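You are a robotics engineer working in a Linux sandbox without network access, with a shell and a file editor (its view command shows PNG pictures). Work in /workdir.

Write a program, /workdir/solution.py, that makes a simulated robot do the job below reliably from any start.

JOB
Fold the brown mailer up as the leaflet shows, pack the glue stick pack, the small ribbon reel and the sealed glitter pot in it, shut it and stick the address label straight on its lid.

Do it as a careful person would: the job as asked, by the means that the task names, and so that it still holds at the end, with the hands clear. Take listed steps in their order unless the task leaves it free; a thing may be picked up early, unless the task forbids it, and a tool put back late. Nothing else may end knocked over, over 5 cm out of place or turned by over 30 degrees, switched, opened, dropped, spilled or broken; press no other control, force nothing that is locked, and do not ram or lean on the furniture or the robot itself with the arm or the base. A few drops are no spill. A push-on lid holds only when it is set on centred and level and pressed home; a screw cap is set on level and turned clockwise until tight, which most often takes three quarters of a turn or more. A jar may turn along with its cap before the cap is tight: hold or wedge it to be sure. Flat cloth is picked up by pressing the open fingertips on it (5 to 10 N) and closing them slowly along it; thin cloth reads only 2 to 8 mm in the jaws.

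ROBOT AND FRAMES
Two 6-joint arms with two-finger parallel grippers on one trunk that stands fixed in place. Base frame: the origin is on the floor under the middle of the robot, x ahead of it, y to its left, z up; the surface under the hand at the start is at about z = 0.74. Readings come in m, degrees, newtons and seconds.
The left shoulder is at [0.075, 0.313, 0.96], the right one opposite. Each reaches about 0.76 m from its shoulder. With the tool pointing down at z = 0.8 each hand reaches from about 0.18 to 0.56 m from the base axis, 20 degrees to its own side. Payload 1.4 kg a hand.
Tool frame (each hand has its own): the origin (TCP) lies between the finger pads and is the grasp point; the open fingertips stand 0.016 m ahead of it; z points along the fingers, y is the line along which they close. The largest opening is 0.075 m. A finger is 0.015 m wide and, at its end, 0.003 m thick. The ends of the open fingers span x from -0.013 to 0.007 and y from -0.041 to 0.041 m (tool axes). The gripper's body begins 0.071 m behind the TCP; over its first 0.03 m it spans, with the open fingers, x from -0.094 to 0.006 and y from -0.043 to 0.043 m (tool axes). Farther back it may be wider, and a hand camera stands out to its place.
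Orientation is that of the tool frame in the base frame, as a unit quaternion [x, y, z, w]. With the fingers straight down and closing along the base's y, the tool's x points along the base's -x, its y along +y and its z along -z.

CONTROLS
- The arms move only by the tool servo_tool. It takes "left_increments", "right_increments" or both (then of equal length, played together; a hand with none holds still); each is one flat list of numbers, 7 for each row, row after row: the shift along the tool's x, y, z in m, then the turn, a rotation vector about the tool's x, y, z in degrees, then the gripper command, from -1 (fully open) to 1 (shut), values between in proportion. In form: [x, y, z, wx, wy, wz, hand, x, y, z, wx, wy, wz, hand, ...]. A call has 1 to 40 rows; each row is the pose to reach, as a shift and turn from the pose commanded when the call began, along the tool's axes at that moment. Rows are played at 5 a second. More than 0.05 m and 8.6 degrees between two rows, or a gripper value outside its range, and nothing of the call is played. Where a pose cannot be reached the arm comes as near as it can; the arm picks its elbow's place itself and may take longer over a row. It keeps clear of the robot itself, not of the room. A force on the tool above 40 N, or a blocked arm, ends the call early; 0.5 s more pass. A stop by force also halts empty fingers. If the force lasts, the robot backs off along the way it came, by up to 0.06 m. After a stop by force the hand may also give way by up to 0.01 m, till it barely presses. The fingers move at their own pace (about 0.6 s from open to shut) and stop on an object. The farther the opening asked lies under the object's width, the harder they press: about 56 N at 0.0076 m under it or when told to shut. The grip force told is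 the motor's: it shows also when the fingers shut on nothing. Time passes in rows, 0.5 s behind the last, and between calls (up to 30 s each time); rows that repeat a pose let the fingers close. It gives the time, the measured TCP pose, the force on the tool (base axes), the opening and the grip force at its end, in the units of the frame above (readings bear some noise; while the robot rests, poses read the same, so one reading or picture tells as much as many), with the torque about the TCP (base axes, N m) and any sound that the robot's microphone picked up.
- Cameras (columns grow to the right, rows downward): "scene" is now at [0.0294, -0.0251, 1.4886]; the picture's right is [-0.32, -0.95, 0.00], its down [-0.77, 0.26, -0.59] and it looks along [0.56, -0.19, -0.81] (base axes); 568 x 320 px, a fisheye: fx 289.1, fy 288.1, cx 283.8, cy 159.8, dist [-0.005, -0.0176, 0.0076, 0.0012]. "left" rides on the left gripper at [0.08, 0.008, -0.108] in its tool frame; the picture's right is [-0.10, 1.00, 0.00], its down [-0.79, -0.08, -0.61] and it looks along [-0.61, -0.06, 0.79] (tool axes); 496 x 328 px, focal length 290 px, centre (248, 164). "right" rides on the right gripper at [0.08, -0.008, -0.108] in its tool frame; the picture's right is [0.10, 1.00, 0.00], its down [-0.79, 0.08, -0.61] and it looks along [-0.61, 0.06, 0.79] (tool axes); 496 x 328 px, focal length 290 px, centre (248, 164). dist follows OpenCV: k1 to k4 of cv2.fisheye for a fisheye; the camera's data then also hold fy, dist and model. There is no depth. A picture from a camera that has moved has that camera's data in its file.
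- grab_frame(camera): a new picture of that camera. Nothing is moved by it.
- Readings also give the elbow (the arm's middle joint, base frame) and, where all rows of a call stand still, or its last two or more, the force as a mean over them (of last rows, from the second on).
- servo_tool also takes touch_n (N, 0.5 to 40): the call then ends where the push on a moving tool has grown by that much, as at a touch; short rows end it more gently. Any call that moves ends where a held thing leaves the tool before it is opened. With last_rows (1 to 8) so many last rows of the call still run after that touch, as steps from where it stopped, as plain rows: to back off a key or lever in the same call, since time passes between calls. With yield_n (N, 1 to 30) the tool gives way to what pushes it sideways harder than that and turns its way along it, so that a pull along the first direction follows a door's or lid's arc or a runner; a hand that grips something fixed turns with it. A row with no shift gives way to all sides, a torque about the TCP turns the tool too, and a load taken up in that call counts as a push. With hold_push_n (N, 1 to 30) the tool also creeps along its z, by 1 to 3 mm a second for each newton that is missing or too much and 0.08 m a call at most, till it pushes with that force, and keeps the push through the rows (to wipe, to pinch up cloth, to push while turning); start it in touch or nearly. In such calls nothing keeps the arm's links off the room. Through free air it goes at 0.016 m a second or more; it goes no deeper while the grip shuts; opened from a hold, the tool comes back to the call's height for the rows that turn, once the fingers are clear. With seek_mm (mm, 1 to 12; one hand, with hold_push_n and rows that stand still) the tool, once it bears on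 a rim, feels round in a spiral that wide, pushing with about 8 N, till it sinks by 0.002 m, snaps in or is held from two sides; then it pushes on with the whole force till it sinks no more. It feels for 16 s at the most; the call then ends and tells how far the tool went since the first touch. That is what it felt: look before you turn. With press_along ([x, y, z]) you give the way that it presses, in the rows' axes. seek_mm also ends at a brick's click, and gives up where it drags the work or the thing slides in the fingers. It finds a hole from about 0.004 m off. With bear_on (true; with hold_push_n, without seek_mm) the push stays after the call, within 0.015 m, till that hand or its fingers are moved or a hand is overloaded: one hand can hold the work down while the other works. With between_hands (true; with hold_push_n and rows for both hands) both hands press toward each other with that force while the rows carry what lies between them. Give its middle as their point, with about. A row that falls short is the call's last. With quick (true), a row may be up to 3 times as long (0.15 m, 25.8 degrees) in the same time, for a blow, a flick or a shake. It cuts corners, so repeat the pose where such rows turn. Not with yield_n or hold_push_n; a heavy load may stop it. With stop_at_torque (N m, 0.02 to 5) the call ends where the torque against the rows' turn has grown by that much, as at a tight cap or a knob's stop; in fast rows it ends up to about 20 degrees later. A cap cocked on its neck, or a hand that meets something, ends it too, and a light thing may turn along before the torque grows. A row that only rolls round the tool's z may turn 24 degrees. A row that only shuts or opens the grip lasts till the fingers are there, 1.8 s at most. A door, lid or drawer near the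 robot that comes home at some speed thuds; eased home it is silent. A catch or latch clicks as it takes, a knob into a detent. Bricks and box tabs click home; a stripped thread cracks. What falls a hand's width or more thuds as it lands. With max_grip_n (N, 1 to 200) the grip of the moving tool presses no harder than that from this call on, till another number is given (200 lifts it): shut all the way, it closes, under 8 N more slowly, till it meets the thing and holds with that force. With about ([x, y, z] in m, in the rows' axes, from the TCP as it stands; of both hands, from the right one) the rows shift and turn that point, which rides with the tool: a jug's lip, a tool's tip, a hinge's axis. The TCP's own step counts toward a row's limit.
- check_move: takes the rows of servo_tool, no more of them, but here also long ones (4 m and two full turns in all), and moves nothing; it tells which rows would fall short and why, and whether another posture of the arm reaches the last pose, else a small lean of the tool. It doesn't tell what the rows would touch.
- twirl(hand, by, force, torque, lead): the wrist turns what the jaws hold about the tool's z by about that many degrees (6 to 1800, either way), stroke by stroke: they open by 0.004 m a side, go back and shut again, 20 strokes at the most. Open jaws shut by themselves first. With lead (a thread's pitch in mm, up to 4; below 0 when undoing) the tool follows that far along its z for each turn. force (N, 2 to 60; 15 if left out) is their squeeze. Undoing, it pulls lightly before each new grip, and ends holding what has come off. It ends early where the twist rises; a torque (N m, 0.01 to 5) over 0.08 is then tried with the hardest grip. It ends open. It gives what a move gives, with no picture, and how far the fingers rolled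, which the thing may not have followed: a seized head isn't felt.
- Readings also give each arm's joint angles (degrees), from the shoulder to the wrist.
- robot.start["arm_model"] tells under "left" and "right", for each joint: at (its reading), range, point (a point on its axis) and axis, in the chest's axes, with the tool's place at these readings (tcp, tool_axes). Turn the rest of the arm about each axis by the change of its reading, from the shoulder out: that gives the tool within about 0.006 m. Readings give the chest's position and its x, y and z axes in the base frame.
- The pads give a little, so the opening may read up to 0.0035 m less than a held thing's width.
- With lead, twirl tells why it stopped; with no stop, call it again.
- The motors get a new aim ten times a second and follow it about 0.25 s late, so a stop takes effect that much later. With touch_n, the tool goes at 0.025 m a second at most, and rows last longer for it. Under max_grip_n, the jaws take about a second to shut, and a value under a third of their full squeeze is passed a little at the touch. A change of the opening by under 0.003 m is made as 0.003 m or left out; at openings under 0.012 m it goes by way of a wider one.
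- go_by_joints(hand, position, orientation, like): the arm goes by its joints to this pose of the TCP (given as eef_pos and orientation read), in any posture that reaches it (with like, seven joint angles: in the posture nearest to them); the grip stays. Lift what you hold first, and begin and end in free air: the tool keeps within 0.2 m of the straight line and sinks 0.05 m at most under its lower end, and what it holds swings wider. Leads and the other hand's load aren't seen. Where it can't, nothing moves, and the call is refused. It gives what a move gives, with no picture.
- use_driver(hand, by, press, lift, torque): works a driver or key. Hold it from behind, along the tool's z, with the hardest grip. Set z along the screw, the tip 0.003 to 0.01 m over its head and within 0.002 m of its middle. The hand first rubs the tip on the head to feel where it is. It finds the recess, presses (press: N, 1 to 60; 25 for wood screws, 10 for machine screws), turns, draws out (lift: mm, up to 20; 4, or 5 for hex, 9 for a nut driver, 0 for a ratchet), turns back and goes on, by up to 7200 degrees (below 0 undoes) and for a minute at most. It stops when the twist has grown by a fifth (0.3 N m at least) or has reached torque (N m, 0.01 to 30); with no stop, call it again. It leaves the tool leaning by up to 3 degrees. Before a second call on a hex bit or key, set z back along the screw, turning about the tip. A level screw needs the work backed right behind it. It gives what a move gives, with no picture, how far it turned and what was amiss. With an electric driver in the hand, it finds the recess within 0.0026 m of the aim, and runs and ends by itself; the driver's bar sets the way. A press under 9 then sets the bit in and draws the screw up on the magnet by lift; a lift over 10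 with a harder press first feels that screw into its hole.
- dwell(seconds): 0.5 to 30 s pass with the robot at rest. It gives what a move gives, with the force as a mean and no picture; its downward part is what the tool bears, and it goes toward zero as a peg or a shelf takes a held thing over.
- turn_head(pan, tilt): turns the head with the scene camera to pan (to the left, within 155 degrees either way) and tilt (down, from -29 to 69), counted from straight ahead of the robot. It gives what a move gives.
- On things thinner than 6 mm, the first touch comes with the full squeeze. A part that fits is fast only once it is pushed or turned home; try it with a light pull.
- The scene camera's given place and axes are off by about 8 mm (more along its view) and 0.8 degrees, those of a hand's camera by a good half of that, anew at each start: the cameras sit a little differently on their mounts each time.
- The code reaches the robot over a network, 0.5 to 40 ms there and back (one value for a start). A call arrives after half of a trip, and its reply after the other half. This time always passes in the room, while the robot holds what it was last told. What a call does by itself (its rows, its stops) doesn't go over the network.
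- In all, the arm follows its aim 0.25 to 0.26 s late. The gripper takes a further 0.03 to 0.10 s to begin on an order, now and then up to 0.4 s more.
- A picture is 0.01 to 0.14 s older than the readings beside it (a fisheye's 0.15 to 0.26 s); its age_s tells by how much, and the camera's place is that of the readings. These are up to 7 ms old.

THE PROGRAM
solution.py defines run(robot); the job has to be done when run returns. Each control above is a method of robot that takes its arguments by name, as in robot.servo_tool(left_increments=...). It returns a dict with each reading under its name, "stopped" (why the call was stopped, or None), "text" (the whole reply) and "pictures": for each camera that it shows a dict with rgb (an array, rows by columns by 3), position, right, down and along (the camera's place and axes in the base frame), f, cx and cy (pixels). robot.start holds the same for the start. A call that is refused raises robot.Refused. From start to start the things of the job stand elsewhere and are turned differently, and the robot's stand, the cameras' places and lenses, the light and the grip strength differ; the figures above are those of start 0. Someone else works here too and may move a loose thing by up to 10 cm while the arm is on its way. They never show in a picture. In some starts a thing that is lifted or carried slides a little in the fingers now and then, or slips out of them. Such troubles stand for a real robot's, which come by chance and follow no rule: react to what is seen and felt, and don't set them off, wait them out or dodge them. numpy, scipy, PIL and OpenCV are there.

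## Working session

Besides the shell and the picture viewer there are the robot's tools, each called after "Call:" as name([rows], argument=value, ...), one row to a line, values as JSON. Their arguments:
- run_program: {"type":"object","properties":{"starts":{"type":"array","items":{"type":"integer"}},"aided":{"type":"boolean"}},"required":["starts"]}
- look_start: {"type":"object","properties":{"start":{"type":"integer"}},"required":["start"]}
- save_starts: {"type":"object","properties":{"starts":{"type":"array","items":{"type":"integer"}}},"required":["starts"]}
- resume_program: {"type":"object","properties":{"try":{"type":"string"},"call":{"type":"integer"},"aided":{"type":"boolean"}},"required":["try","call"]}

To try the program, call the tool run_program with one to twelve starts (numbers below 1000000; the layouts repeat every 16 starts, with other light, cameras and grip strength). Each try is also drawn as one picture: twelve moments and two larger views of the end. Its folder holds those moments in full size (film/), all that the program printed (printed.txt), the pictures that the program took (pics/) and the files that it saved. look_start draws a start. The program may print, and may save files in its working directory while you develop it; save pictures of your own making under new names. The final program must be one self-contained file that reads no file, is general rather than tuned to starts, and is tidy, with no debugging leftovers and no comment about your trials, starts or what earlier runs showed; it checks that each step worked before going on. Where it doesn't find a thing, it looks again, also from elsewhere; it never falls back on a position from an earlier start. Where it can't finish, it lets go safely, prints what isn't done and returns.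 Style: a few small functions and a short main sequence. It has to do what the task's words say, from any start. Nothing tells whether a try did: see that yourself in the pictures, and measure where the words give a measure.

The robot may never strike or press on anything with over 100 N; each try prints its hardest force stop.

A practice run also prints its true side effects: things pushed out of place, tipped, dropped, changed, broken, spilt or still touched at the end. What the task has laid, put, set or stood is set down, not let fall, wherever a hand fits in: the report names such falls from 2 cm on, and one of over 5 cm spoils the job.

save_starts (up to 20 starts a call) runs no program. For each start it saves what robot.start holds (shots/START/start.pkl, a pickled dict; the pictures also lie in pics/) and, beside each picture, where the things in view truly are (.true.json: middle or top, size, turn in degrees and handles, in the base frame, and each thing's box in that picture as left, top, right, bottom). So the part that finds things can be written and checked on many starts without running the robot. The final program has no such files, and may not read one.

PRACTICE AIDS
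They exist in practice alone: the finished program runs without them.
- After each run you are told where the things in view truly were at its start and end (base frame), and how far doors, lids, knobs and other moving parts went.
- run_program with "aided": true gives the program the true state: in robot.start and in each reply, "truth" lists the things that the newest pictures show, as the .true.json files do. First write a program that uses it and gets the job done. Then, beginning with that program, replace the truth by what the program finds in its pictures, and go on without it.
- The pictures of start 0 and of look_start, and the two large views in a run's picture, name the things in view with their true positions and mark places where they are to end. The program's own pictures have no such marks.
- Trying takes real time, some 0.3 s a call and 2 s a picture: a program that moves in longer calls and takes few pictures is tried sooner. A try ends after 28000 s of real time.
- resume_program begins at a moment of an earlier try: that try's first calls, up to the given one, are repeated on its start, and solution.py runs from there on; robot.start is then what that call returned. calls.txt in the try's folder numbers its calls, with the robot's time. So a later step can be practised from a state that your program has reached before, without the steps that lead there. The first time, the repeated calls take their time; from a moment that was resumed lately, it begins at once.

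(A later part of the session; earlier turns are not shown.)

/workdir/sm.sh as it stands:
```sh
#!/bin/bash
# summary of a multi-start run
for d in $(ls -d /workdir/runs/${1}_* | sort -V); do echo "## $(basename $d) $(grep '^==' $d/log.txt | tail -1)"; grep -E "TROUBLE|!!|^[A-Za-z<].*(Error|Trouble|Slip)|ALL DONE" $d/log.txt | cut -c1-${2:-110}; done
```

```bash
cd /workdir; wc -l src/*.py; ./sm.sh 096 170 | head -120
```

```text
   88 src/10_geometry.py
   82 src/20_arm.py
   97 src/30_mailer.py
  243 src/40_vision.py
   91 src/45_things.py
  317 src/50_rig.py
  135 src/60_shift.py
  225 src/70_fold.py
  109 src/75_sides.py
  116 src/80_lid.py
   89 src/85_pack.py
   93 src/88_label.py
  148 src/89_job.py
 1833 total
## 096_start0 == s15: call 350, t=0 s, real 1505 s
   TROUBLE the glitter pot was missed
   TROUBLE the glitter pot was missed
<run_path>.Trouble: the glitter pot was missed
## 096_start1 == s17: call 390, t=0 s, real 1742 s
   !! a move ended early: stopped in row 8 (right hand): the held thing left the tool; the commanded pose is now the measured one {'right': [40, 45, 50, 54, 47, 39]}
   TROUBLE a move ended early: stopped in row 8 (right hand): the held thing left the tool; the commanded pose is now the measured one
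   TROUBLE the label is no longer there
   TROUBLE the label is not in the hand
<run_path>.Trouble: the label is no longer there
## 096_start2 == s10: call 272, t=0 s, real 1270 s
   !! a move ended early: stopped in row 11 (left hand): the arm was blocked; the commanded pose is now the measured one {'left': [54]}
   !! a move ended early: stopped in row 11 (left hand): the arm was blocked; the commanded pose is now the measured one {'right': [40]}
   TROUBLE a move ended early: stopped in row 11 (left hand): the arm was blocked; the commanded pose is now the measured one
   TROUBLE the right wing did not stay bent
   TROUBLE the right wing did not stay bent
<run_path>.Trouble: the right wing did not stay bent
## 096_start4 == s17: call 464, t=0 s, real 2053 s
   !! a move ended early: out of reach {'left': [34, 8]}
   TROUBLE a move ended early: out of reach
   !! a move ended early: out of reach {'left': [34, 7]}
   TROUBLE a move ended early: out of reach
   TROUBLE the lid did not stay bent
   TROUBLE the label is no longer there
   TROUBLE the label is no longer there
<run_path>.Trouble: the label is not in the hand
## 096_start5 == s10: call 298, t=0 s, real 1324 s
   !! a move ended early: stopped in row 12 (left hand): the arm was blocked; the commanded pose is now the measured one {'left': [54]}
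   !! a move ended early: stopped in row 12 (left hand): the arm was blocked; the commanded pose is now the measured one {'right': [53]}
   TROUBLE a move ended early: stopped in row 12 (left hand): the arm was blocked; the commanded pose is now the measured one
   !! a move ended early: stopped in row 16 (left hand): the arm was blocked (hand on something outside); the commanded pose is now the measured one {'left': [54, 54]}
   TROUBLE a move ended early: stopped in row 16 (left hand): the arm was blocked (hand on something outside); the commanded pose is now the measured one
   !! a move ended early: stopped in row 15 (left hand): the arm was blocked (hand on something outside); the commanded pose is now the measured one {'left': [54, 54]}
   TROUBLE a move ended early: stopped in row 15 (left hand): the arm was blocked (hand on something outside); the commanded pose is now the measured one
   !! a move ended early: stopped in row 13 (left hand): the arm was blocked (hand on something outside); the commanded pose is now the measured one {'left': [54, 54]}
<run_path>.Trouble: a move ended early: stopped in row 13 (left hand): the arm was blocked (hand on something outside); the commanded pose is now the measured one
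## 096_start6 == s17: call 401, t=0 s, real 1677 s
   TROUBLE the glitter pot slipped out
   !! a move ended early: out of reach {'right': [18]}
   TROUBLE a move ended early: out of reach
   !! a move ended early: out of reach {'right': [18]}
   TROUBLE a move ended early: out of reach
   !! a move ended early: out of reach {'right': [18]}
<run_path>.Trouble: a move ended early: out of reach
## 096_start7 == s17: call 390, t=0 s, real 1701 s
   TROUBLE the label is no longer there
   TROUBLE the label is no longer there
<run_path>.Trouble: the label is not in the hand
## 096_start8 == s13: call 370, t=0 s, real 1580 s
   TROUBLE the right wing did not stay bent
   TROUBLE the right wing did not stay bent
   TROUBLE a finger landed on the glue stick pack
   TROUBLE a finger landed on the glue stick pack
<run_path>.Trouble: a finger landed on the glue stick pack
## 096_start9 == s18: call 416, t=0 s, real 1784 s
ALL DONE
## 096_start10 == s13: call 333, t=0 s, real 1473 s
   !! a move ended early: stopped in row 9 (right hand): the held thing left the tool; the commanded pose is now the measured one {'right': [47, 52, 54, 49, 39, 28]}
   TROUBLE a move ended early: stopped in row 9 (right hand): the held thing left the tool; the commanded pose is now the measured one
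   TROUBLE the glue stick pack is no longer there
   TROUBLE the glue stick pack is no longer there
<run_path>.Trouble: the glue stick pack is no longer there
## 096_start11 == s18: call 526, t=0 s, real 2325 s
   !! a move ended early: stopped in row 32 (right hand): the force on the tool passed its limit at 40 N (the readings are from after the stop); the commanded pose is now
   TROUBLE a move ended early: stopped in row 32 (right hand): the force on the tool passed its limit at 40 N (the readings are from after the stop); the commanded pose i
   !! a move ended early: stopped in row 26 (right hand): the force on the tool passed its limit at 41 N (the readings are from after the stop); the commanded pose is now
   TROUBLE a move ended early: stopped in row 26 (right hand): the force on the tool passed its limit at 41 N (the readings are from after the stop); the commanded pose i
   TROUBLE the left wing did not stay bent
   TROUBLE the lid did not stay bent
ALL DONE
## 096_start12 == s18: call 480, t=0 s, real 2001 s
   TROUBLE the left wing did not stay bent
   TROUBLE the lid did not stay bent
ALL DONE
```

```bash
cd /workdir; cat src/10_geometry.py src/20_arm.py src/30_mailer.py
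```

```text
"""Fold the mailer, pack the three items, shut it and stick the address label on its lid.

Lengths are in metres and angles in degrees. The mailer's own axes are u (to its right), v (from the
front wall to the lid) and w (up). Its pose, its crease angles and the errors of both arms and of all
cameras are estimated together by fitting a model of the blank to the edges seen in the pictures.
"""
import re
from collections import namedtuple

import cv2
import numpy as np
from scipy.ndimage import map_coordinates
from scipy.optimize import least_squares
from scipy.spatial.transform import Rotation

TABLE = 0.74
SIDE = {'left': 1, 'right': -1}
OTHER = {'left': 'right', 'right': 'left'}
X, Y, Z = np.eye(3)
DOWN = np.diag([-1., 1, -1])
DIRECTIONS = [v / np.linalg.norm(v) for v in np.argwhere(np.ones((3, 3, 3))) - 1 if v.any()]


class Trouble(Exception):
    """A step did not go as planned."""


# ---------------------------------------------------------------- geometry

def sind(a):
    return np.sin(np.radians(a))


def cosd(a):
    return np.cos(np.radians(a))


def wrap(a):
    return (a + 180) % 360 - 180


def unit(v):
    return v / (np.linalg.norm(v, axis=-1, keepdims=True) + 1e-12)


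def spin(vector):
    return cv2.Rodrigues(np.radians(np.asarray(vector, float)))[0]


def spin_between(A, B):
    return Rotation.from_matrix(A.T @ B).as_rotvec(degrees=True)


def frame(z, x):
    z = unit(z)
    x = unit(x - z * (z @ x))
    return np.column_stack([x, np.cross(z, x), z])


def shifts(axes):
    """Twists (velocity of the origin, rate of turn) of unit shifts along these axes."""
    return np.hstack([axes, 0 * axes])


def turns(axes, points):
    """Twists of turns by one degree about these axes through these points."""
    return np.radians(np.hstack([np.cross(points, axes), axes]))


def camera_of(picture):
    return np.array(picture['position']), np.column_stack([picture['right'], picture['down'], picture['along']])


def project(picture, camera, points):
    """Pixels of points in the base frame."""
    d = (points - camera[0]) @ camera[1]
    centre = [picture['cx'], picture['cy']]
    if picture.get('model') != 'fisheye':
        return d[..., :2] / np.maximum(d[..., 2:], 1e-3) * picture['f'] + centre
    r = np.hypot(d[..., :1], d[..., 1:2]) + 1e-9
    a = np.arctan2(r, d[..., 2:])
    a = a * (1 + sum(k * a ** (2 * i + 2) for i, k in enumerate(picture['dist'])))
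    return d[..., :2] * a / r * [picture['f'], picture['fy']] + centre


def sample(image, pixels):
    return map_coordinates(image, [pixels[..., 1], pixels[..., 0]], order=1, cval=np.nan)


# ---------------------------------------------------------------- the arms

LIMITS = np.array([[-148, 173], [-88, 118], [2, 175], [-88, 88], [2, 178], [-118, 118]], float)
STIFFNESS = np.array([80, 80, 80, 11, 11, 11.])  # N m per radian
STAND = np.array([0.15, 0.85])                   # how far forward and up the robot's stand reaches
MOST_GIVE = 0.125                                # an arm that stays farther from its command counts as blocked
TIP = 0.016                                      # the fingertips stand this far ahead of the TCP


def shoulder(hand):
    return np.array([0.06, 0.3 * SIDE[hand], 0.96])


def joints(hand, tip, R):
    """Joint angles for a pose of the fingertips, and how many degrees they stay within their limits."""
    s = SIDE[hand]
    wrist = tip - R @ [0.044, 0, 0.1663 + TIP] - shoulder(hand)
    swing = np.degrees(np.arctan2(wrist[1], wrist[0]))
    pitch, yaw, roll = Rotation.from_matrix(spin(-swing * Z) @ R @ DOWN).as_euler('YXZ', degrees=True)
    r, h = np.hypot(*wrist[:2]) - 0.02 + 0.074 * sind(pitch), wrist[2] + 0.074 * cosd(pitch)
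    a, b, d = 0.264, 0.2522, np.hypot(r, h)
    bend, rise = np.degrees(np.arccos(np.clip([(d * d - a * a - b * b) / (2 * a * b), (d * d + a * a - b * b) / (2 * a * d)], -1, 1)))
    upper, elbow = np.degrees(np.arctan2(r, h)) - rise, bend + 13.76
    q = np.array([-s * swing, upper, elbow, 180 + pitch - upper - elbow, 90 + s * yaw, s * roll])
    return q, min(*(q - LIMITS[:, 0]), *(LIMITS[:, 1] - q), 1000 * (a + b - d) - 2)


def forward(hand, q):
    """The pose of the fingertips for joint angles, and each joint's axis and a point on it."""
    s = SIDE[hand]
    links = [(shoulder(hand), -s * Z, 0), ([0.02, 0, 0], Y, 0), ([0, 0, 0.264], Y, 90),
             ([0.245, 0, 0.06], Y, 90), ([0, 0, -0.074], s * X, 90), ([0, 0, 0], s * Z, 0)]
    p, R, axes, points = np.zeros(3), np.eye(3), [], []
    for (offset, axis, zero), angle in zip(links, q):
        p = p + R @ offset
        axes.append(R @ axis)
        points.append(p)
        R = R @ spin(axis * (angle - zero))
    return p + R @ [-0.044, 0, -0.1663 - TIP], R @ DOWN, np.array(axes), np.array(points)


def as_it_is(hand, errors, tip, R):
    """The true pose for a pose that is read, and the twists of the errors: shift, tilt, joint offsets."""
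    tilt, base = spin([*errors[3:5], 0]), shoulder(hand)
    tip, R, axes, points = forward(hand, joints(hand, tip, R)[0] + errors[5:11])
    moved = (np.vstack([tip, base, base, points]) - base) @ tilt.T + base + errors[:3]
    return moved[0], tilt @ R, np.vstack([shifts(np.eye(3)), turns(np.vstack([X, Y, axes @ tilt.T]), moved[1:])])


def command_for(hand, errors, tip, R, force):
    """The joint angles to command for the soft arm to be at a true pose and exert a force there, and their margin."""
    tilt, base = spin([*errors[3:5], 0]), shoulder(hand)
    tip = tilt.T @ (tip - errors[:3] - base) + base
    q, margin = joints(hand, tip, tilt.T @ R)
    axes, points = forward(hand, q)[2:]
    levers = np.cross(axes, tip - points)
    give = levers @ force / STIFFNESS
    q = q - errors[5:11] + np.degrees(give) * MOST_GIVE / max(MOST_GIVE, np.linalg.norm(give @ levers))
    return q, min(margin + 5, *(q - LIMITS[:, 0]), *(LIMITS[:, 1] - q), q[2] - 16)


def hand_balls(tip, R, opening):
    """Balls (x, y, z, radius) that fill the fingers and the gripper with its camera."""
    finger = [(-2, 2, -4, 6), (-6, 3, -14, 9), (-5, 6, -28, 11), (-20, 5, -28, 11), (-9, 10, -48, 16), (-34, 10, -48, 16),
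              (-12, 14, -70, 19), (-38, 14, -70, 19), (-62, 14, -70, 19)]
    body = [(x, y, -102, 22) for x in (-12, -44, -76) for y in (-25, 25)] + [(-44, 0, -140, 36), (40, 0, -150, 20), (88, 0, -141, 26)]
    balls = np.array([(x, s * (y + 500 * opening), z, r) for s in (-1, 1) for x, y, z, r in finger] + body) / 1000
    return np.c_[tip + balls[:, :3] @ R.T, balls[:, 3]]


def arm_balls(hand, tip, R, opening):
    axes, points = forward(hand, joints(hand, tip, R)[0])[2:]
    motor = [(*(points[4] + SIDE[hand] * out * axes[4]), 0.036) for out in (0.045, 0.072)]
    links = np.vstack([np.linspace(a, b, 6) for a, b in zip(points[1:4], points[2:5])])
    return np.vstack([hand_balls(tip, R, opening), motor, np.c_[links, np.full(len(links), 0.05)]])


def gap_to_stand(hand, tip, R, opening):
    balls = arm_balls(hand, tip, R, opening)
    return (np.hypot(*np.maximum(balls[:, [0, 2]] - STAND, 0).T) - balls[:, 3]).min()


# ---------------------------------------------------------------- the mailer

Panel = namedtuple('Panel', 'parent crease way outline')
HALF_CARD = 0.0015


def mailer_panels():
    """Each panel's parent, a point of its crease, the way it points and its outline, all as it lies flat."""
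    middle = {
        'base': (None, 0, 0, [(88.5, -51.5), (88.5, 51.5)]),
        'front': ('base', -51.5, -1, [(0, -94), (8.5, -98.5), (11, -104.5), (85, -104.5), (85, -51.5)]),
        'back': ('base', 51.5, 1, [(85, 51.5), (85, 104.5)]),
        'lid': ('back', 104.5, 1, [(77, 104.5), (77, 204)]),
        'flap': ('lid', 204, 1, [(73, 204), (73, 233), (70, 241), (64, 248), (54, 252)])}
    ear = [(85, 53), (131, 53), (131, 86.5), (106, 101), (85, 101.5)]
    sides = {
        'front ear': ('front', 85, [(u, -v) for u, v in ear[::-1]]),
        'back ear': ('back', 85, ear),
        'outer': ('base', 88.5, [(88.5, -52), (141.5, -52), (141.5, 52), (88.5, 52)]),
        'top': ('outer', 141.5, [(141.5, -48.3), (148, -48.3), (148, 48.3), (141.5, 48.3)]),
        'inner': ('top', 148, [(148, -48.3), (197, -45.7), (197, 45.7), (148, 48.3)]),
        'wing': ('lid', 77, [(77, 106.5), (88, 109), (100, 118), (112, 133), (121.5, 150), (121.5, 181), (77, 201)])}
    panels = {name: (parent, (0, v), (0, way), half + [(-a, b) for a, b in half[::-1] if a])
              for name, (parent, v, way, half) in middle.items()}
    for hand, s in SIDE.items():
        for name, (parent, u, outline) in sides.items():
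            panels[f'{hand} {name}'] = (f'{hand} {parent}' if parent in sides else parent, (-s * u, 0), (-s, 0),
                                        [(-s * a, b) for a, b in outline[::-s]])
    return {name: Panel(parent, np.r_[crease, 1.5] / 1000, np.r_[way, 0.], np.array([(u, v, 1.5) for u, v in outline]) / 1000)
            for name, (parent, crease, way, outline) in panels.items()}


PANELS = mailer_panels()
NAMES = list(PANELS)
CREASES = NAMES[1:]


def carries(crease, name):
    return name is not None and (name == crease or carries(crease, PANELS[name].parent))


def panel_map():
    """Which panel covers each square millimetre of the flat blank; -1 for none."""
    cells = np.full((600, 600), -1, np.int16)
    for k, panel in enumerate(PANELS.values()):
        cv2.fillPoly(cells, [np.int32(np.round(panel.outline[:, :2] * 1000 + 300))], k)
    return cells


def panel_at(flat):
    cell = np.int32(np.clip(np.round(flat[..., :2] * 1000 + 300), 0, 599))
    return PANEL_MAP[cell[..., 1], cell[..., 0]]


def rim_points(spacing=0.007):
    """Points along all panel outlines: the panel, the place, the outward direction and whether the card is cut there."""
    found = []
    for k, panel in enumerate(PANELS.values()):
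        for a, b in zip(panel.outline, np.roll(panel.outline, -1, 0)):
            count = int(np.linalg.norm(b - a) / spacing) + 1
            for t in (np.arange(count) + 0.5) / count:
                point, out = a + t * (b - a), np.cross(unit(b - a), Z)
                beyond = panel_at(point + 0.002 * out)
                found.append((k, point, out, beyond < 0 or NAMES[beyond] != panel.parent and PANELS[NAMES[beyond]].parent != NAMES[k]))
    return [np.array(column) for column in zip(*found)]


PANEL_MAP = panel_map()
RIM_PANEL, RIM_POINT, RIM_OUT, RIM_CUT = rim_points()
RIM_CARRIED = np.array([[carries(crease, name) for crease in CREASES] for name in NAMES])[RIM_PANEL]


def fold(pose, angles):
    """Each panel's turn and shift from flat to base coordinates, and the twists of x, y, yaw and all creases."""
    placed = {'base': (spin(pose[2] * Z), np.array([*pose[:2], TABLE]))}
    axes, points = [Z], [placed['base'][1]]
    for name, angle in zip(CREASES, angles):
        panel = PANELS[name]
        R, t = placed[panel.parent]
        axis = np.array([panel.way[1], -panel.way[0], 0])
        bent = R @ spin(axis * angle)
        axes.append(R @ axis)
        points.append(t + R @ panel.crease)
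        placed[name] = bent, points[-1] - bent @ panel.crease
    R, t = map(np.array, zip(*placed.values()))
    return R, t, np.vstack([shifts(np.array([X, Y])), turns(np.array(axes), np.array(points))])


def first_hit(R, t, eye, points):
    """The panel that the ray from the eye through each point meets first; -1 for none."""
    start = np.einsum('kji,kj->ki', R, eye - t)[:, None]
    rays = (points - eye) @ R
    reach = (HALF_CARD * (1 + np.sign(start[..., 2] - HALF_CARD)) - start[..., 2]) / (rays[..., 2] + 1e-12)
    met = (panel_at(start + reach[..., None] * rays) == np.arange(len(R))[:, None]) & (reach > 0)
    return np.where(met.any(0), np.where(met, reach, np.inf).argmin(0), -1)
```

```bash
cd /workdir; cat src/50_rig.py src/45_things.py
```

```text
# ---------------------------------------------------------------- moving and looking

OPEN = 0.075
FRICTION = np.array([.2, .25, .25, .2, .3, .2])  # degrees by which each joint trails its command
FLEX = 0.00025                                   # metres per newton by which the links bend, unseen by the readings
Way = namedtuple('Way', 'tip R opening force step', defaults=(0., np.zeros(3), 0.04))


def raised(way, height):
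    return Way(way.tip + height * Z, way.R, way.opening)


def backed(way, distance):
    return Way(way.tip - distance * way.R[:, 2], way.R, way.opening)


def touching(point, R, toward=-Z, force=0 * Z, step=0.015):
    """The way that puts the shut fingers' foremost corner, toward a direction, on this point."""
    x, y, _ = np.tanh(R.T @ toward / 0.1)
    return Way(point - R @ [0.0075 * x - 0.0025, 0.003 * y, 0], R, 0., force, step)


def leg(hand, start, end, count):
    """Poses from one set of joint angles to another, with the fingertips on a straight line if that is in reach."""
    poses = [forward(hand, q)[:2] for q in np.linspace(start, end, count + 1)]
    straight = [(tip, R) for tip, (_, R) in zip(np.linspace(poses[0][0], poses[-1][0], count + 1), poses)]
    return straight if all(joints(hand, *pose)[1] > 1 for pose in straight[1:-1]) else poses


def too_far(poses, step):
    return any(np.linalg.norm(b[0] - a[0]) > step or np.linalg.norm(spin_between(a[1], b[1])) > 8 for a, b in zip(poses, poses[1:]))


class Rig:
    """The robot, moved in true coordinates, and what its pictures have told."""

    def __init__(self, robot):
        self.robot, self.reply, self.known, self.clicks, self.head = robot, robot.start, Estimate(), 0, (0, 0)
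        self.lag = {hand: np.zeros(6) for hand in SIDE}
        self.aim = {hand: joints(hand, *self.read(hand))[0] for hand in SIDE}
        self.last = {hand: Way(*self.read(hand), OPEN) for hand in SIDE}
        self.opening, self.load, self.room = {hand: OPEN for hand in SIDE}, {}, None

    def read(self, hand):
        R = Rotation.from_quat(self.reply[f'{hand}_orientation']).as_matrix()
        return np.array(self.reply[f'{hand}_eef_pos']) + TIP * R[:, 2], R

    def pose(self, hand):
        return as_it_is(hand, self.known.state[ARM[hand]], *self.read(hand))[:2]

    def width(self, hand):
        return self.reply[f'{hand}_grip_width']

    def command(self, hand, way):
        """The joint angles for a way, and the degrees left to the joints or the millimetres left to the stand."""
        q, margin = command_for(hand, self.known.state[ARM[hand]], way.tip + FLEX * way.force, way.R, way.force)
        return q, min(margin, 1000 * gap_to_stand(hand, *forward(hand, q)[:2], way.opening) - 6)

    def adapted(self, hand, way):
        """The way with the tool turned a little, if it has to be, till it is in reach."""
        for _ in range(9):
            if self.command(hand, way)[1] > 1:
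                return way
            way = max((way._replace(R=spin(2 * axis) @ way.R) for axis in DIRECTIONS), key=lambda way: self.command(hand, way)[1])
        raise Trouble('a pose is out of reach')

    def reaches(self, hand, ways, margin=3):
        return all(self.command(hand, way)[1] > margin for way in ways)

    def ease(self, hand, ways):
        return min(20, *(self.command(hand, way)[1] for way in ways))

    def settle(self, *hands):
        """Take the commanded pose from the readings, of hands that rest in free air."""
        for hand in hands:
            self.aim[hand] = joints(hand, *self.read(hand))[0] + self.lag[hand]

    def plan(self, paths):
        """The rows that take the hands through these ways, and the row at which each way ends."""
        rows, ends = {hand: [(*forward(hand, self.aim[hand])[:2], None)] for hand in paths}, []
        for ways in zip(*paths.values()):
            legs = {}
            for hand, way in zip(paths, ways):
                q = self.command(hand, way)[0]
                self.lag[hand] = np.clip(q - self.aim[hand] + 2 * self.lag[hand], -FRICTION, FRICTION)
                legs[hand], self.aim[hand] = (self.aim[hand], q + self.lag[hand]), q + self.lag[hand]
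            count = 1
            while any(too_far(leg(hand, *legs[hand], count), way.step) for hand, way in zip(paths, ways)):
                count += 1
            for hand, way in zip(paths, ways):
                rows[hand] += [(*pose, way.opening) for pose in leg(hand, *legs[hand], count)[1:]]
            ends.append(count + sum(ends[-1:]))
        return rows, ends

    def move(self, paths, tries=4):
        """Take one hand or both through equally many ways, and go on after a harmless stop."""
        if not tries:
            raise Trouble('a move was stopped again and again')
        paths = {hand: [self.adapted(hand, way) for way in ways] for hand, ways in paths.items()}
        rows, ends = self.plan(paths)
        self.last.update({hand: ways[-1] for hand, ways in paths.items()})
        for first in range(0, ends[-1], 40):
            row = self.play({hand: rows[hand][first:first + 41] for hand in paths})
            if row:
                return self.move({hand: ways[np.searchsorted(ends[:-1], first + row):] for hand, ways in paths.items()}, tries - 1)

    def play(self, rows, **options):
        """Tells the row of a harmless stop: card that gave way between the jaws, or a jolt on the hand that holds still."""
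        increments, before = {}, dict(self.opening)
        for hand, ((tip0, R0, _), *rest) in rows.items():
            increments[f'{hand}_increments'] = [
                float(value) for tip, R, opening in rest for value in
                (*(R0.T @ (tip - TIP * R[:, 2] - tip0) + TIP * Z), *spin_between(R0, R), 1 - 2 * opening / OPEN)]
        try:
            self.reply = self.robot.servo_tool(**increments, **options)
        except self.robot.Refused as refusal:
            self.settle(*rows)
            raise Trouble(f'a move was refused: {refusal}')
        self.clicks += 'click' in self.reply['text']
        self.opening.update({hand: poses[-1][2] for hand, poses in rows.items()})
        why = self.reply['stopped'] or 'out of reach' * ('out of reach' in self.reply['text'])
        if not why:
            return None
        self.lag = {hand: np.zeros(6) for hand in SIDE}
        self.settle(*SIDE)
        stop = re.search(r'row (\d+) \((left|right) hand', why)
        if not stop or stop[2] in rows and not ('left the tool' in why and before[stop[2]] + self.width(stop[2]) > 0.001):
            raise Trouble(f'a move ended early: {why}')
        for hand in SIDE.keys() - rows.keys():
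            if self.last[hand].force[2] < -5:
                self.move({hand: [self.last[hand]]})
        return int(stop[1])

    def arrive(self, paths):
        """A move that ends in free air."""
        self.move(paths)
        self.settle(*paths)

    def grip(self, hand, opening, **options):
        """Open or shut the jaws where they are. Tells how far they stay apart."""
        for _ in range(3):
            if not self.play({hand: [(*forward(hand, self.aim[hand])[:2], opening)] * 2}, **options):
                break
        return self.width(hand)

    def wait(self, seconds):
        self.reply = self.robot.dwell(seconds=seconds)

    def turn_head(self, pan, tilt):
        if np.abs(np.subtract(self.head, (pan, tilt))).max() > 1:
            self.reply, self.head = self.robot.turn_head(pan=float(pan), tilt=float(tilt)), (pan, tilt)
            self.wait(0.5)

    def view(self, camera):
        self.reply = {**self.reply, **self.robot.grab_frame(camera=camera)}
        return make_view(camera, self.reply['pictures'][camera], {hand: self.read(hand) for hand in SIDE},
                         {hand: self.width(hand) for hand in SIDE})

    def look(self, camera):
        return self.known.take_in(self.view(camera))

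    def glance(self, hand):
        """Check a hand's place against the mailer from close by."""
        self.known.doubt(POSE, (0.002, 0.002, 1))
        self.look(hand)

    def spot(self, camera, thing, near, reach, tilt=0):
        return sight(self.known.state, self.view(camera), thing, np.asarray(near), reach, tilt)

    def mailer(self, hand='right'):
        return Place(self.known.pose, -SIDE[hand])


class Place:
    """The mailer's axes on the table; with u mirrored, the left hand can do as the right one does."""

    def __init__(self, pose, mirror=1):
        self.origin, self.axes = np.array([*pose[:2], TABLE]), spin(pose[2] * Z) * [mirror, 1, 1]
        self.u, self.v = self.axes.T[:2]

    def at(self, u, v, w=0.):
        return self.origin + self.axes @ [u, v, w]

    def tool(self, lean_u, lean_v, camera):
        """A tool that leans toward +u and +v, with its camera toward a bearing counted from u."""
        return frame(-self.axes @ np.r_[np.tan(np.radians([lean_u, lean_v])), 1], self.axes @ [cosd(camera), sind(camera), 0])


def between(x, xs, rows):
    """Rows of numbers, given at the places xs, interpolated at x."""
    return np.array([np.interp(x, xs, column) for column in np.transpose(rows)])


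def leaning(heading, lean, tilt=0):
    """A tool that leans toward its camera, which points to this heading, and is tilted about that direction."""
    return spin(heading * Z) @ spin(tilt * X) @ Place([0, 0, 0]).tool(lean, 0, 0)


def from_shoulder(hand, point, lean, sideways=0, roll=0):
    """A tool at this point that leans toward its shoulder and sideways; at no roll its camera is on the shoulder's side."""
    back = shoulder(hand) - point
    return Place([0, 0, np.degrees(np.arctan2(back[1], back[0]))]).tool(lean, sideways * SIDE[hand], roll * SIDE[hand])


def come_down(rig, ways, height=0.09):
    """Bring hands to just above these ways."""
    rig.arrive({hand: [raised(way, height), raised(way, 0.012)] for hand, way in ways.items()})


def press(rig, hand, way, newtons):
    pressing = way._replace(force=-newtons * Z, step=0.012)
    rig.move({hand: [way._replace(step=0.004), pressing]})
    return pressing


def step_through(rig, hand, ways):
    """Go through these ways one by one, so that the fingers keep up."""
    for way in ways:
        rig.move({hand: [way]})


def let_go(rig, ways, height=0.09):
    rig.arrive({hand: [way._replace(force=0 * Z, step=0.02), raised(way, height)] for hand, way in ways.items()})


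def park(rig, *hands, wide=False):
    """Lift these hands and take them to their own sides, where their cameras see the mailer, or far out of the way."""
    paths = {}
    for hand in hands:
        if wide:
            spot = np.array([0.22, 0.52 * SIDE[hand], 0.95])
            R = from_shoulder(hand, spot, 0, 0, 45)
        else:
            spot = np.array([0.27, np.clip(rig.known.pose[1], -0.1, 0.03) + 0.23 * SIDE[hand], 0.99])
            R = leaning(125 * SIDE[hand], 35)
        tip, now = rig.pose(hand)
        lifted, parked = Way(tip + max(0, 0.87 - tip[2]) * Z, now, rig.opening[hand]), Way(spot, R, rig.opening[hand])
        paths[hand] = [lifted if rig.reaches(hand, [lifted]) else parked, parked, parked._replace(opening=0.)]
    rig.arrive(paths)


def retreat(rig, *hands):
    """Let go of any card, and draw the hands back along their fingers; one that holds the mailer down goes last."""
    for hand in sorted(hands, key=lambda hand: -rig.last[hand].force[2]):
        if rig.width(hand) > 0.001 and hand not in rig.load:
            rig.grip(hand, min(OPEN, max(rig.width(hand), 0.01) + 0.02), max_grip_n=200)
        here = Way(*rig.pose(hand), rig.opening[hand], step=0.02)
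        if here.tip[2] < 0.94:
            away = [way for way in (backed(here, 0.08), raised(here, 0.06), backed(here, 0.03)) if rig.reaches(hand, [way], 1)]
            rig.arrive({hand: [here] + away[:1]})


def find_mailer(rig, yaws):
    """Search the table for the mailer, turned to one of these yaws."""
    for pan, tilt in (0, 62), (-12, 58), (12, 58):
        rig.turn_head(pan, tilt)
        view = rig.view('scene')
        for _ in range(2):
            rig.known.reset(POSE, search_pose(rig.known.state, view, yaws)[POSE], (0.008, 0.008, 3))
        if rig.known.take_in(view):
            return view
    raise Trouble('the mailer is not to be seen')


def locate(rig):
    """Fit the mailer anew in the scene camera's picture; search for it if it has been moved."""
    rig.turn_head(0, 62)
    rig.known.doubt(POSE, (0.006, 0.006, 3))
    if not rig.look('scene'):
        park(rig, *SIDE, wide=True)
        find_mailer(rig, rig.known.pose[2] + np.arange(-60, 61, 5))
    return rig.mailer()


def survey(rig, creases):
    """Measure these creases and the mailer's pose with all three cameras; search for it if it has been moved."""
    park(rig, *SIDE)
    rig.turn_head(0, 62)
    views, known = [rig.view(camera) for camera in ('scene', *SIDE)], rig.known
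    state, covariance = known.state.copy(), known.covariance.copy()
    for span in 0, 20, 90:
        if span:
            known.reset(POSE, search_pose(state, views[0], state[POSE][2] + np.arange(-span, span + 1, 5))[POSE], (0.005, 0.005, 2))
        known.doubt(POSE, (0.006, 0.006, 3))
        known.measure(views, creases)
        if sum(known.take_in(view) for view in views) > 1:
            return
        known.state, known.covariance = state.copy(), covariance.copy()
    park(rig, *SIDE, wide=True)
    find_mailer(rig, range(0, 360, 5))


def viewing_way(rig, hand, target, lean, sideways, roll):
    """A way from which the hand's camera sees the target, drawn toward the shoulder till it is in reach."""
    for nearer in np.arange(0, 0.3, 0.02):
        point = target + nearer * unit((shoulder(hand) - target) * [1, 1, 0])
        R = from_shoulder(hand, point, lean, sideways, roll)
        ray = R @ unit(np.array([-0.35, 0, 1]))
        way = Way(point + 0.1 * Z - 0.06 * ray * [1, 1, 0] / max(0.5, -ray[2]), R, OPEN)
        if rig.reaches(hand, [way], 8):
            return way
    raise Trouble('the mailer is out of reach')


def calibrate(rig, hand):
    """Learn the arm's errors from pictures of the flat blank in several postures."""
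    views = []
    for posture in (10, 0, 0), (30, 0, 95), (20, 30, 60), (20, -25, -60), (35, 0, -95):
        rig.arrive({hand: [viewing_way(rig, hand, rig.mailer().at(0, 0.04), *posture)]})
        views.append(rig.view(hand))
        if not rig.known.take_in(views[-1]):
            park(rig, hand)
            locate(rig)
    rig.known.take_in_fingertips(views)
    park(rig, hand)


# ---------------------------------------------------------------- finding the items and the label

# The tint tells the thing's own colour by the logarithms of red to green and of green to blue; the share is
# how much of the thing shows it at least, the rest being white. The spread is that of its height and its turns.
Thing = namedtuple('Thing', 'name corners tint share spread')
Sight = namedtuple('Sight', 'centre yaw fit')


def block(*size):
    return np.array([(x, y, z) for x in (-1, 1) for y in (-1, 1) for z in (-1, 1)]) * size / 2


def drum(diameter, height):
    return np.array([(cosd(a), sind(a), z) for a in range(0, 360, 12) for z in (-1, 1)]) * [diameter, diameter, height] / 2


PACK = Thing('glue stick pack', block(0.028, 0.104, 0.018), lambda warm, yellow: (warm < -0.3) & (yellow < 0.35), 0.6, (0.004, 20, 4, 40))
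REEL = Thing('ribbon reel', drum(0.053, 0.022), lambda warm, yellow: warm > 0.48, 0, (0.004, 1, 15, 15))
POT = Thing('glitter pot', drum(0.039, 0.025), lambda warm, yellow: (warm < 0) & (yellow > 0.35), 0.08, (0.004, 1, 15, 15))
LABEL = Thing('label', block(0.05, 0.075, 0), lambda warm, yellow: warm == np.inf, 0, (0.002, 20, 2, 2))


def white_masks(red, blue):
    """Guesses at what is white: a disc round a reel's dark hub, all above some brightness, or pale patches that edges enclose."""
    smooth = cv2.GaussianBlur(blue, (0, 0), 1.2)
    hub = cv2.erode(smooth, cv2.circle(np.zeros((19, 19), np.uint8), (9, 9), 9, 1)) - cv2.dilate(smooth, np.ones((3, 3)))
    if hub.max() > 0.35:
        yield cv2.circle(np.zeros(blue.shape, np.uint8), cv2.minMaxLoc(hub)[3], 27, 1, -1) > 0
    for drop in np.arange(0.08, 1.3, 0.06):
        yield blue > blue.max() - drop
    slope = np.linalg.norm(np.gradient(cv2.GaussianBlur(np.dstack([red, blue]), (0, 0), 0.8), axis=(0, 1)), axis=(0, 3))
    pale = (red - blue < 0.35) & (blue > np.percentile(blue, 90) - 0.6)
    for least in 0.02, 0.03, 0.045, 0.07:
        _, patches, stats, _ = cv2.connectedComponentsWithStats(np.uint8(slope < least), connectivity=4)
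        small = (stats[:, cv2.CC_STAT_AREA] > 80) & (stats[:, cv2.CC_STAT_AREA] < 5000)
        yield cv2.dilate(np.uint8(small[patches] & pale & (slope < least)), np.ones((5, 5))) > 0


def outlines(view, camera, thing, near, reach):
    """The convex outlines of blobs in the thing's colours, as they would lie on a level plane round a point."""
    corner, kernel = near[:2] - reach, np.ones((9, 9))
    cells = np.stack(np.meshgrid(*[np.arange(0, 2 * reach, 0.001)] * 2), -1) + corner
    pixels = np.float32(project(view.picture, camera, np.dstack([cells, np.full(cells.shape[:2], near[2])])))
    red, green, blue = cv2.split(np.log(cv2.remap(np.float32(view.picture['rgb']), pixels, None, cv2.INTER_LINEAR) + 8))
    tinted = cv2.morphologyEx(np.uint8(thing.tint(red - green, green - blue)), cv2.MORPH_OPEN, np.ones((3, 3)))
    for white in white_masks(red, blue) if thing.share < 0.5 else [False]:
        mask = cv2.morphologyEx(cv2.morphologyEx(tinted | white, cv2.MORPH_CLOSE, kernel), cv2.MORPH_OPEN, kernel)
        for blob in cv2.findContours(mask, cv2.RETR_LIST, cv2.CHAIN_APPROX_SIMPLE)[0]:
            (x, y, w, h), hull, area = cv2.boundingRect(blob), cv2.convexHull(blob), -cv2.contourArea(blob, True)
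            if area > 0.75 * cv2.contourArea(hull) and tinted[y:y + h, x:x + w].sum() >= thing.share * area:
                yield np.float32(hull[:, 0] / 1000 + corner)


def shadow(points, eye, height):
    """The convex outline that these points cover, seen from the eye, on a plane at this height."""
    flat = eye[:2] + (points - eye)[:, :2] * (height - eye[2]) / (points - eye)[:, 2:]
    return flat[cv2.convexHull(np.float32(flat), returnPoints=False)[:, 0]]


def beyond(hull, points):
    out = unit(np.roll(hull, -1, 0) - hull) @ [[0, -1], [1, 0]]
    return (points @ out.T - (hull * out).sum(1)).max(1)


def fit_outline(thing, outline, eye, height, tilt):
    """The pose in which the thing would show this outline, and how well it does (0 to 1)."""
    middle, size, angle = cv2.minAreaRect(outline)
    start, ring = np.r_[middle, height, (angle + 90 * (size[0] > size[1])) % 180 - 180, tilt, 0], np.vstack([outline, outline[:1]])
    run = np.r_[0, np.cumsum(np.linalg.norm(np.diff(ring, axis=0), axis=1))]
    points, spread = between(np.linspace(0, run[-1], 48), run, ring).T, np.r_[0.02, 0.02, thing.spread]

    def hull(change):
        pose = start + change * spread
        return shadow(pose[:3] + Rotation.from_euler('ZXY', pose[3:], degrees=True).apply(thing.corners), eye, height)

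    best = least_squares(lambda change: np.r_[np.arcsinh(beyond(hull(change), points) / 0.002), change], np.zeros(6), max_nfev=20)
    areas = [cv2.contourArea(np.float32(shape)) for shape in (outline, hull(best.x))]
    pose = start + best.x * spread
    return Sight(pose[:3], pose[3], min(areas) / max(areas) - best.cost / 60)


def sight(state, view, thing, near, reach, tilt=0):
    """Where the picture shows the thing, within reach of a point and at about its height; None if nowhere."""
    camera, (width, length, _) = true_camera(state, view)[0], np.ptp(thing.corners, axis=0)
    postures = [thing, thing._replace(corners=thing.corners[:, ::-1])] if thing is PACK else [thing]
    sights = [fit_outline(posture, outline, camera[0], near[2], tilt) for outline in outlines(view, camera, thing, near, reach)
              if 0.55 < cv2.contourArea(outline) / width / length < 2.5 and 0.8 < max(cv2.minAreaRect(outline)[1]) / length < 2.2
              for posture in postures]
    return max((seen for seen in sights if seen.fit > 0.5), key=lambda seen: seen.fit, default=None)
```

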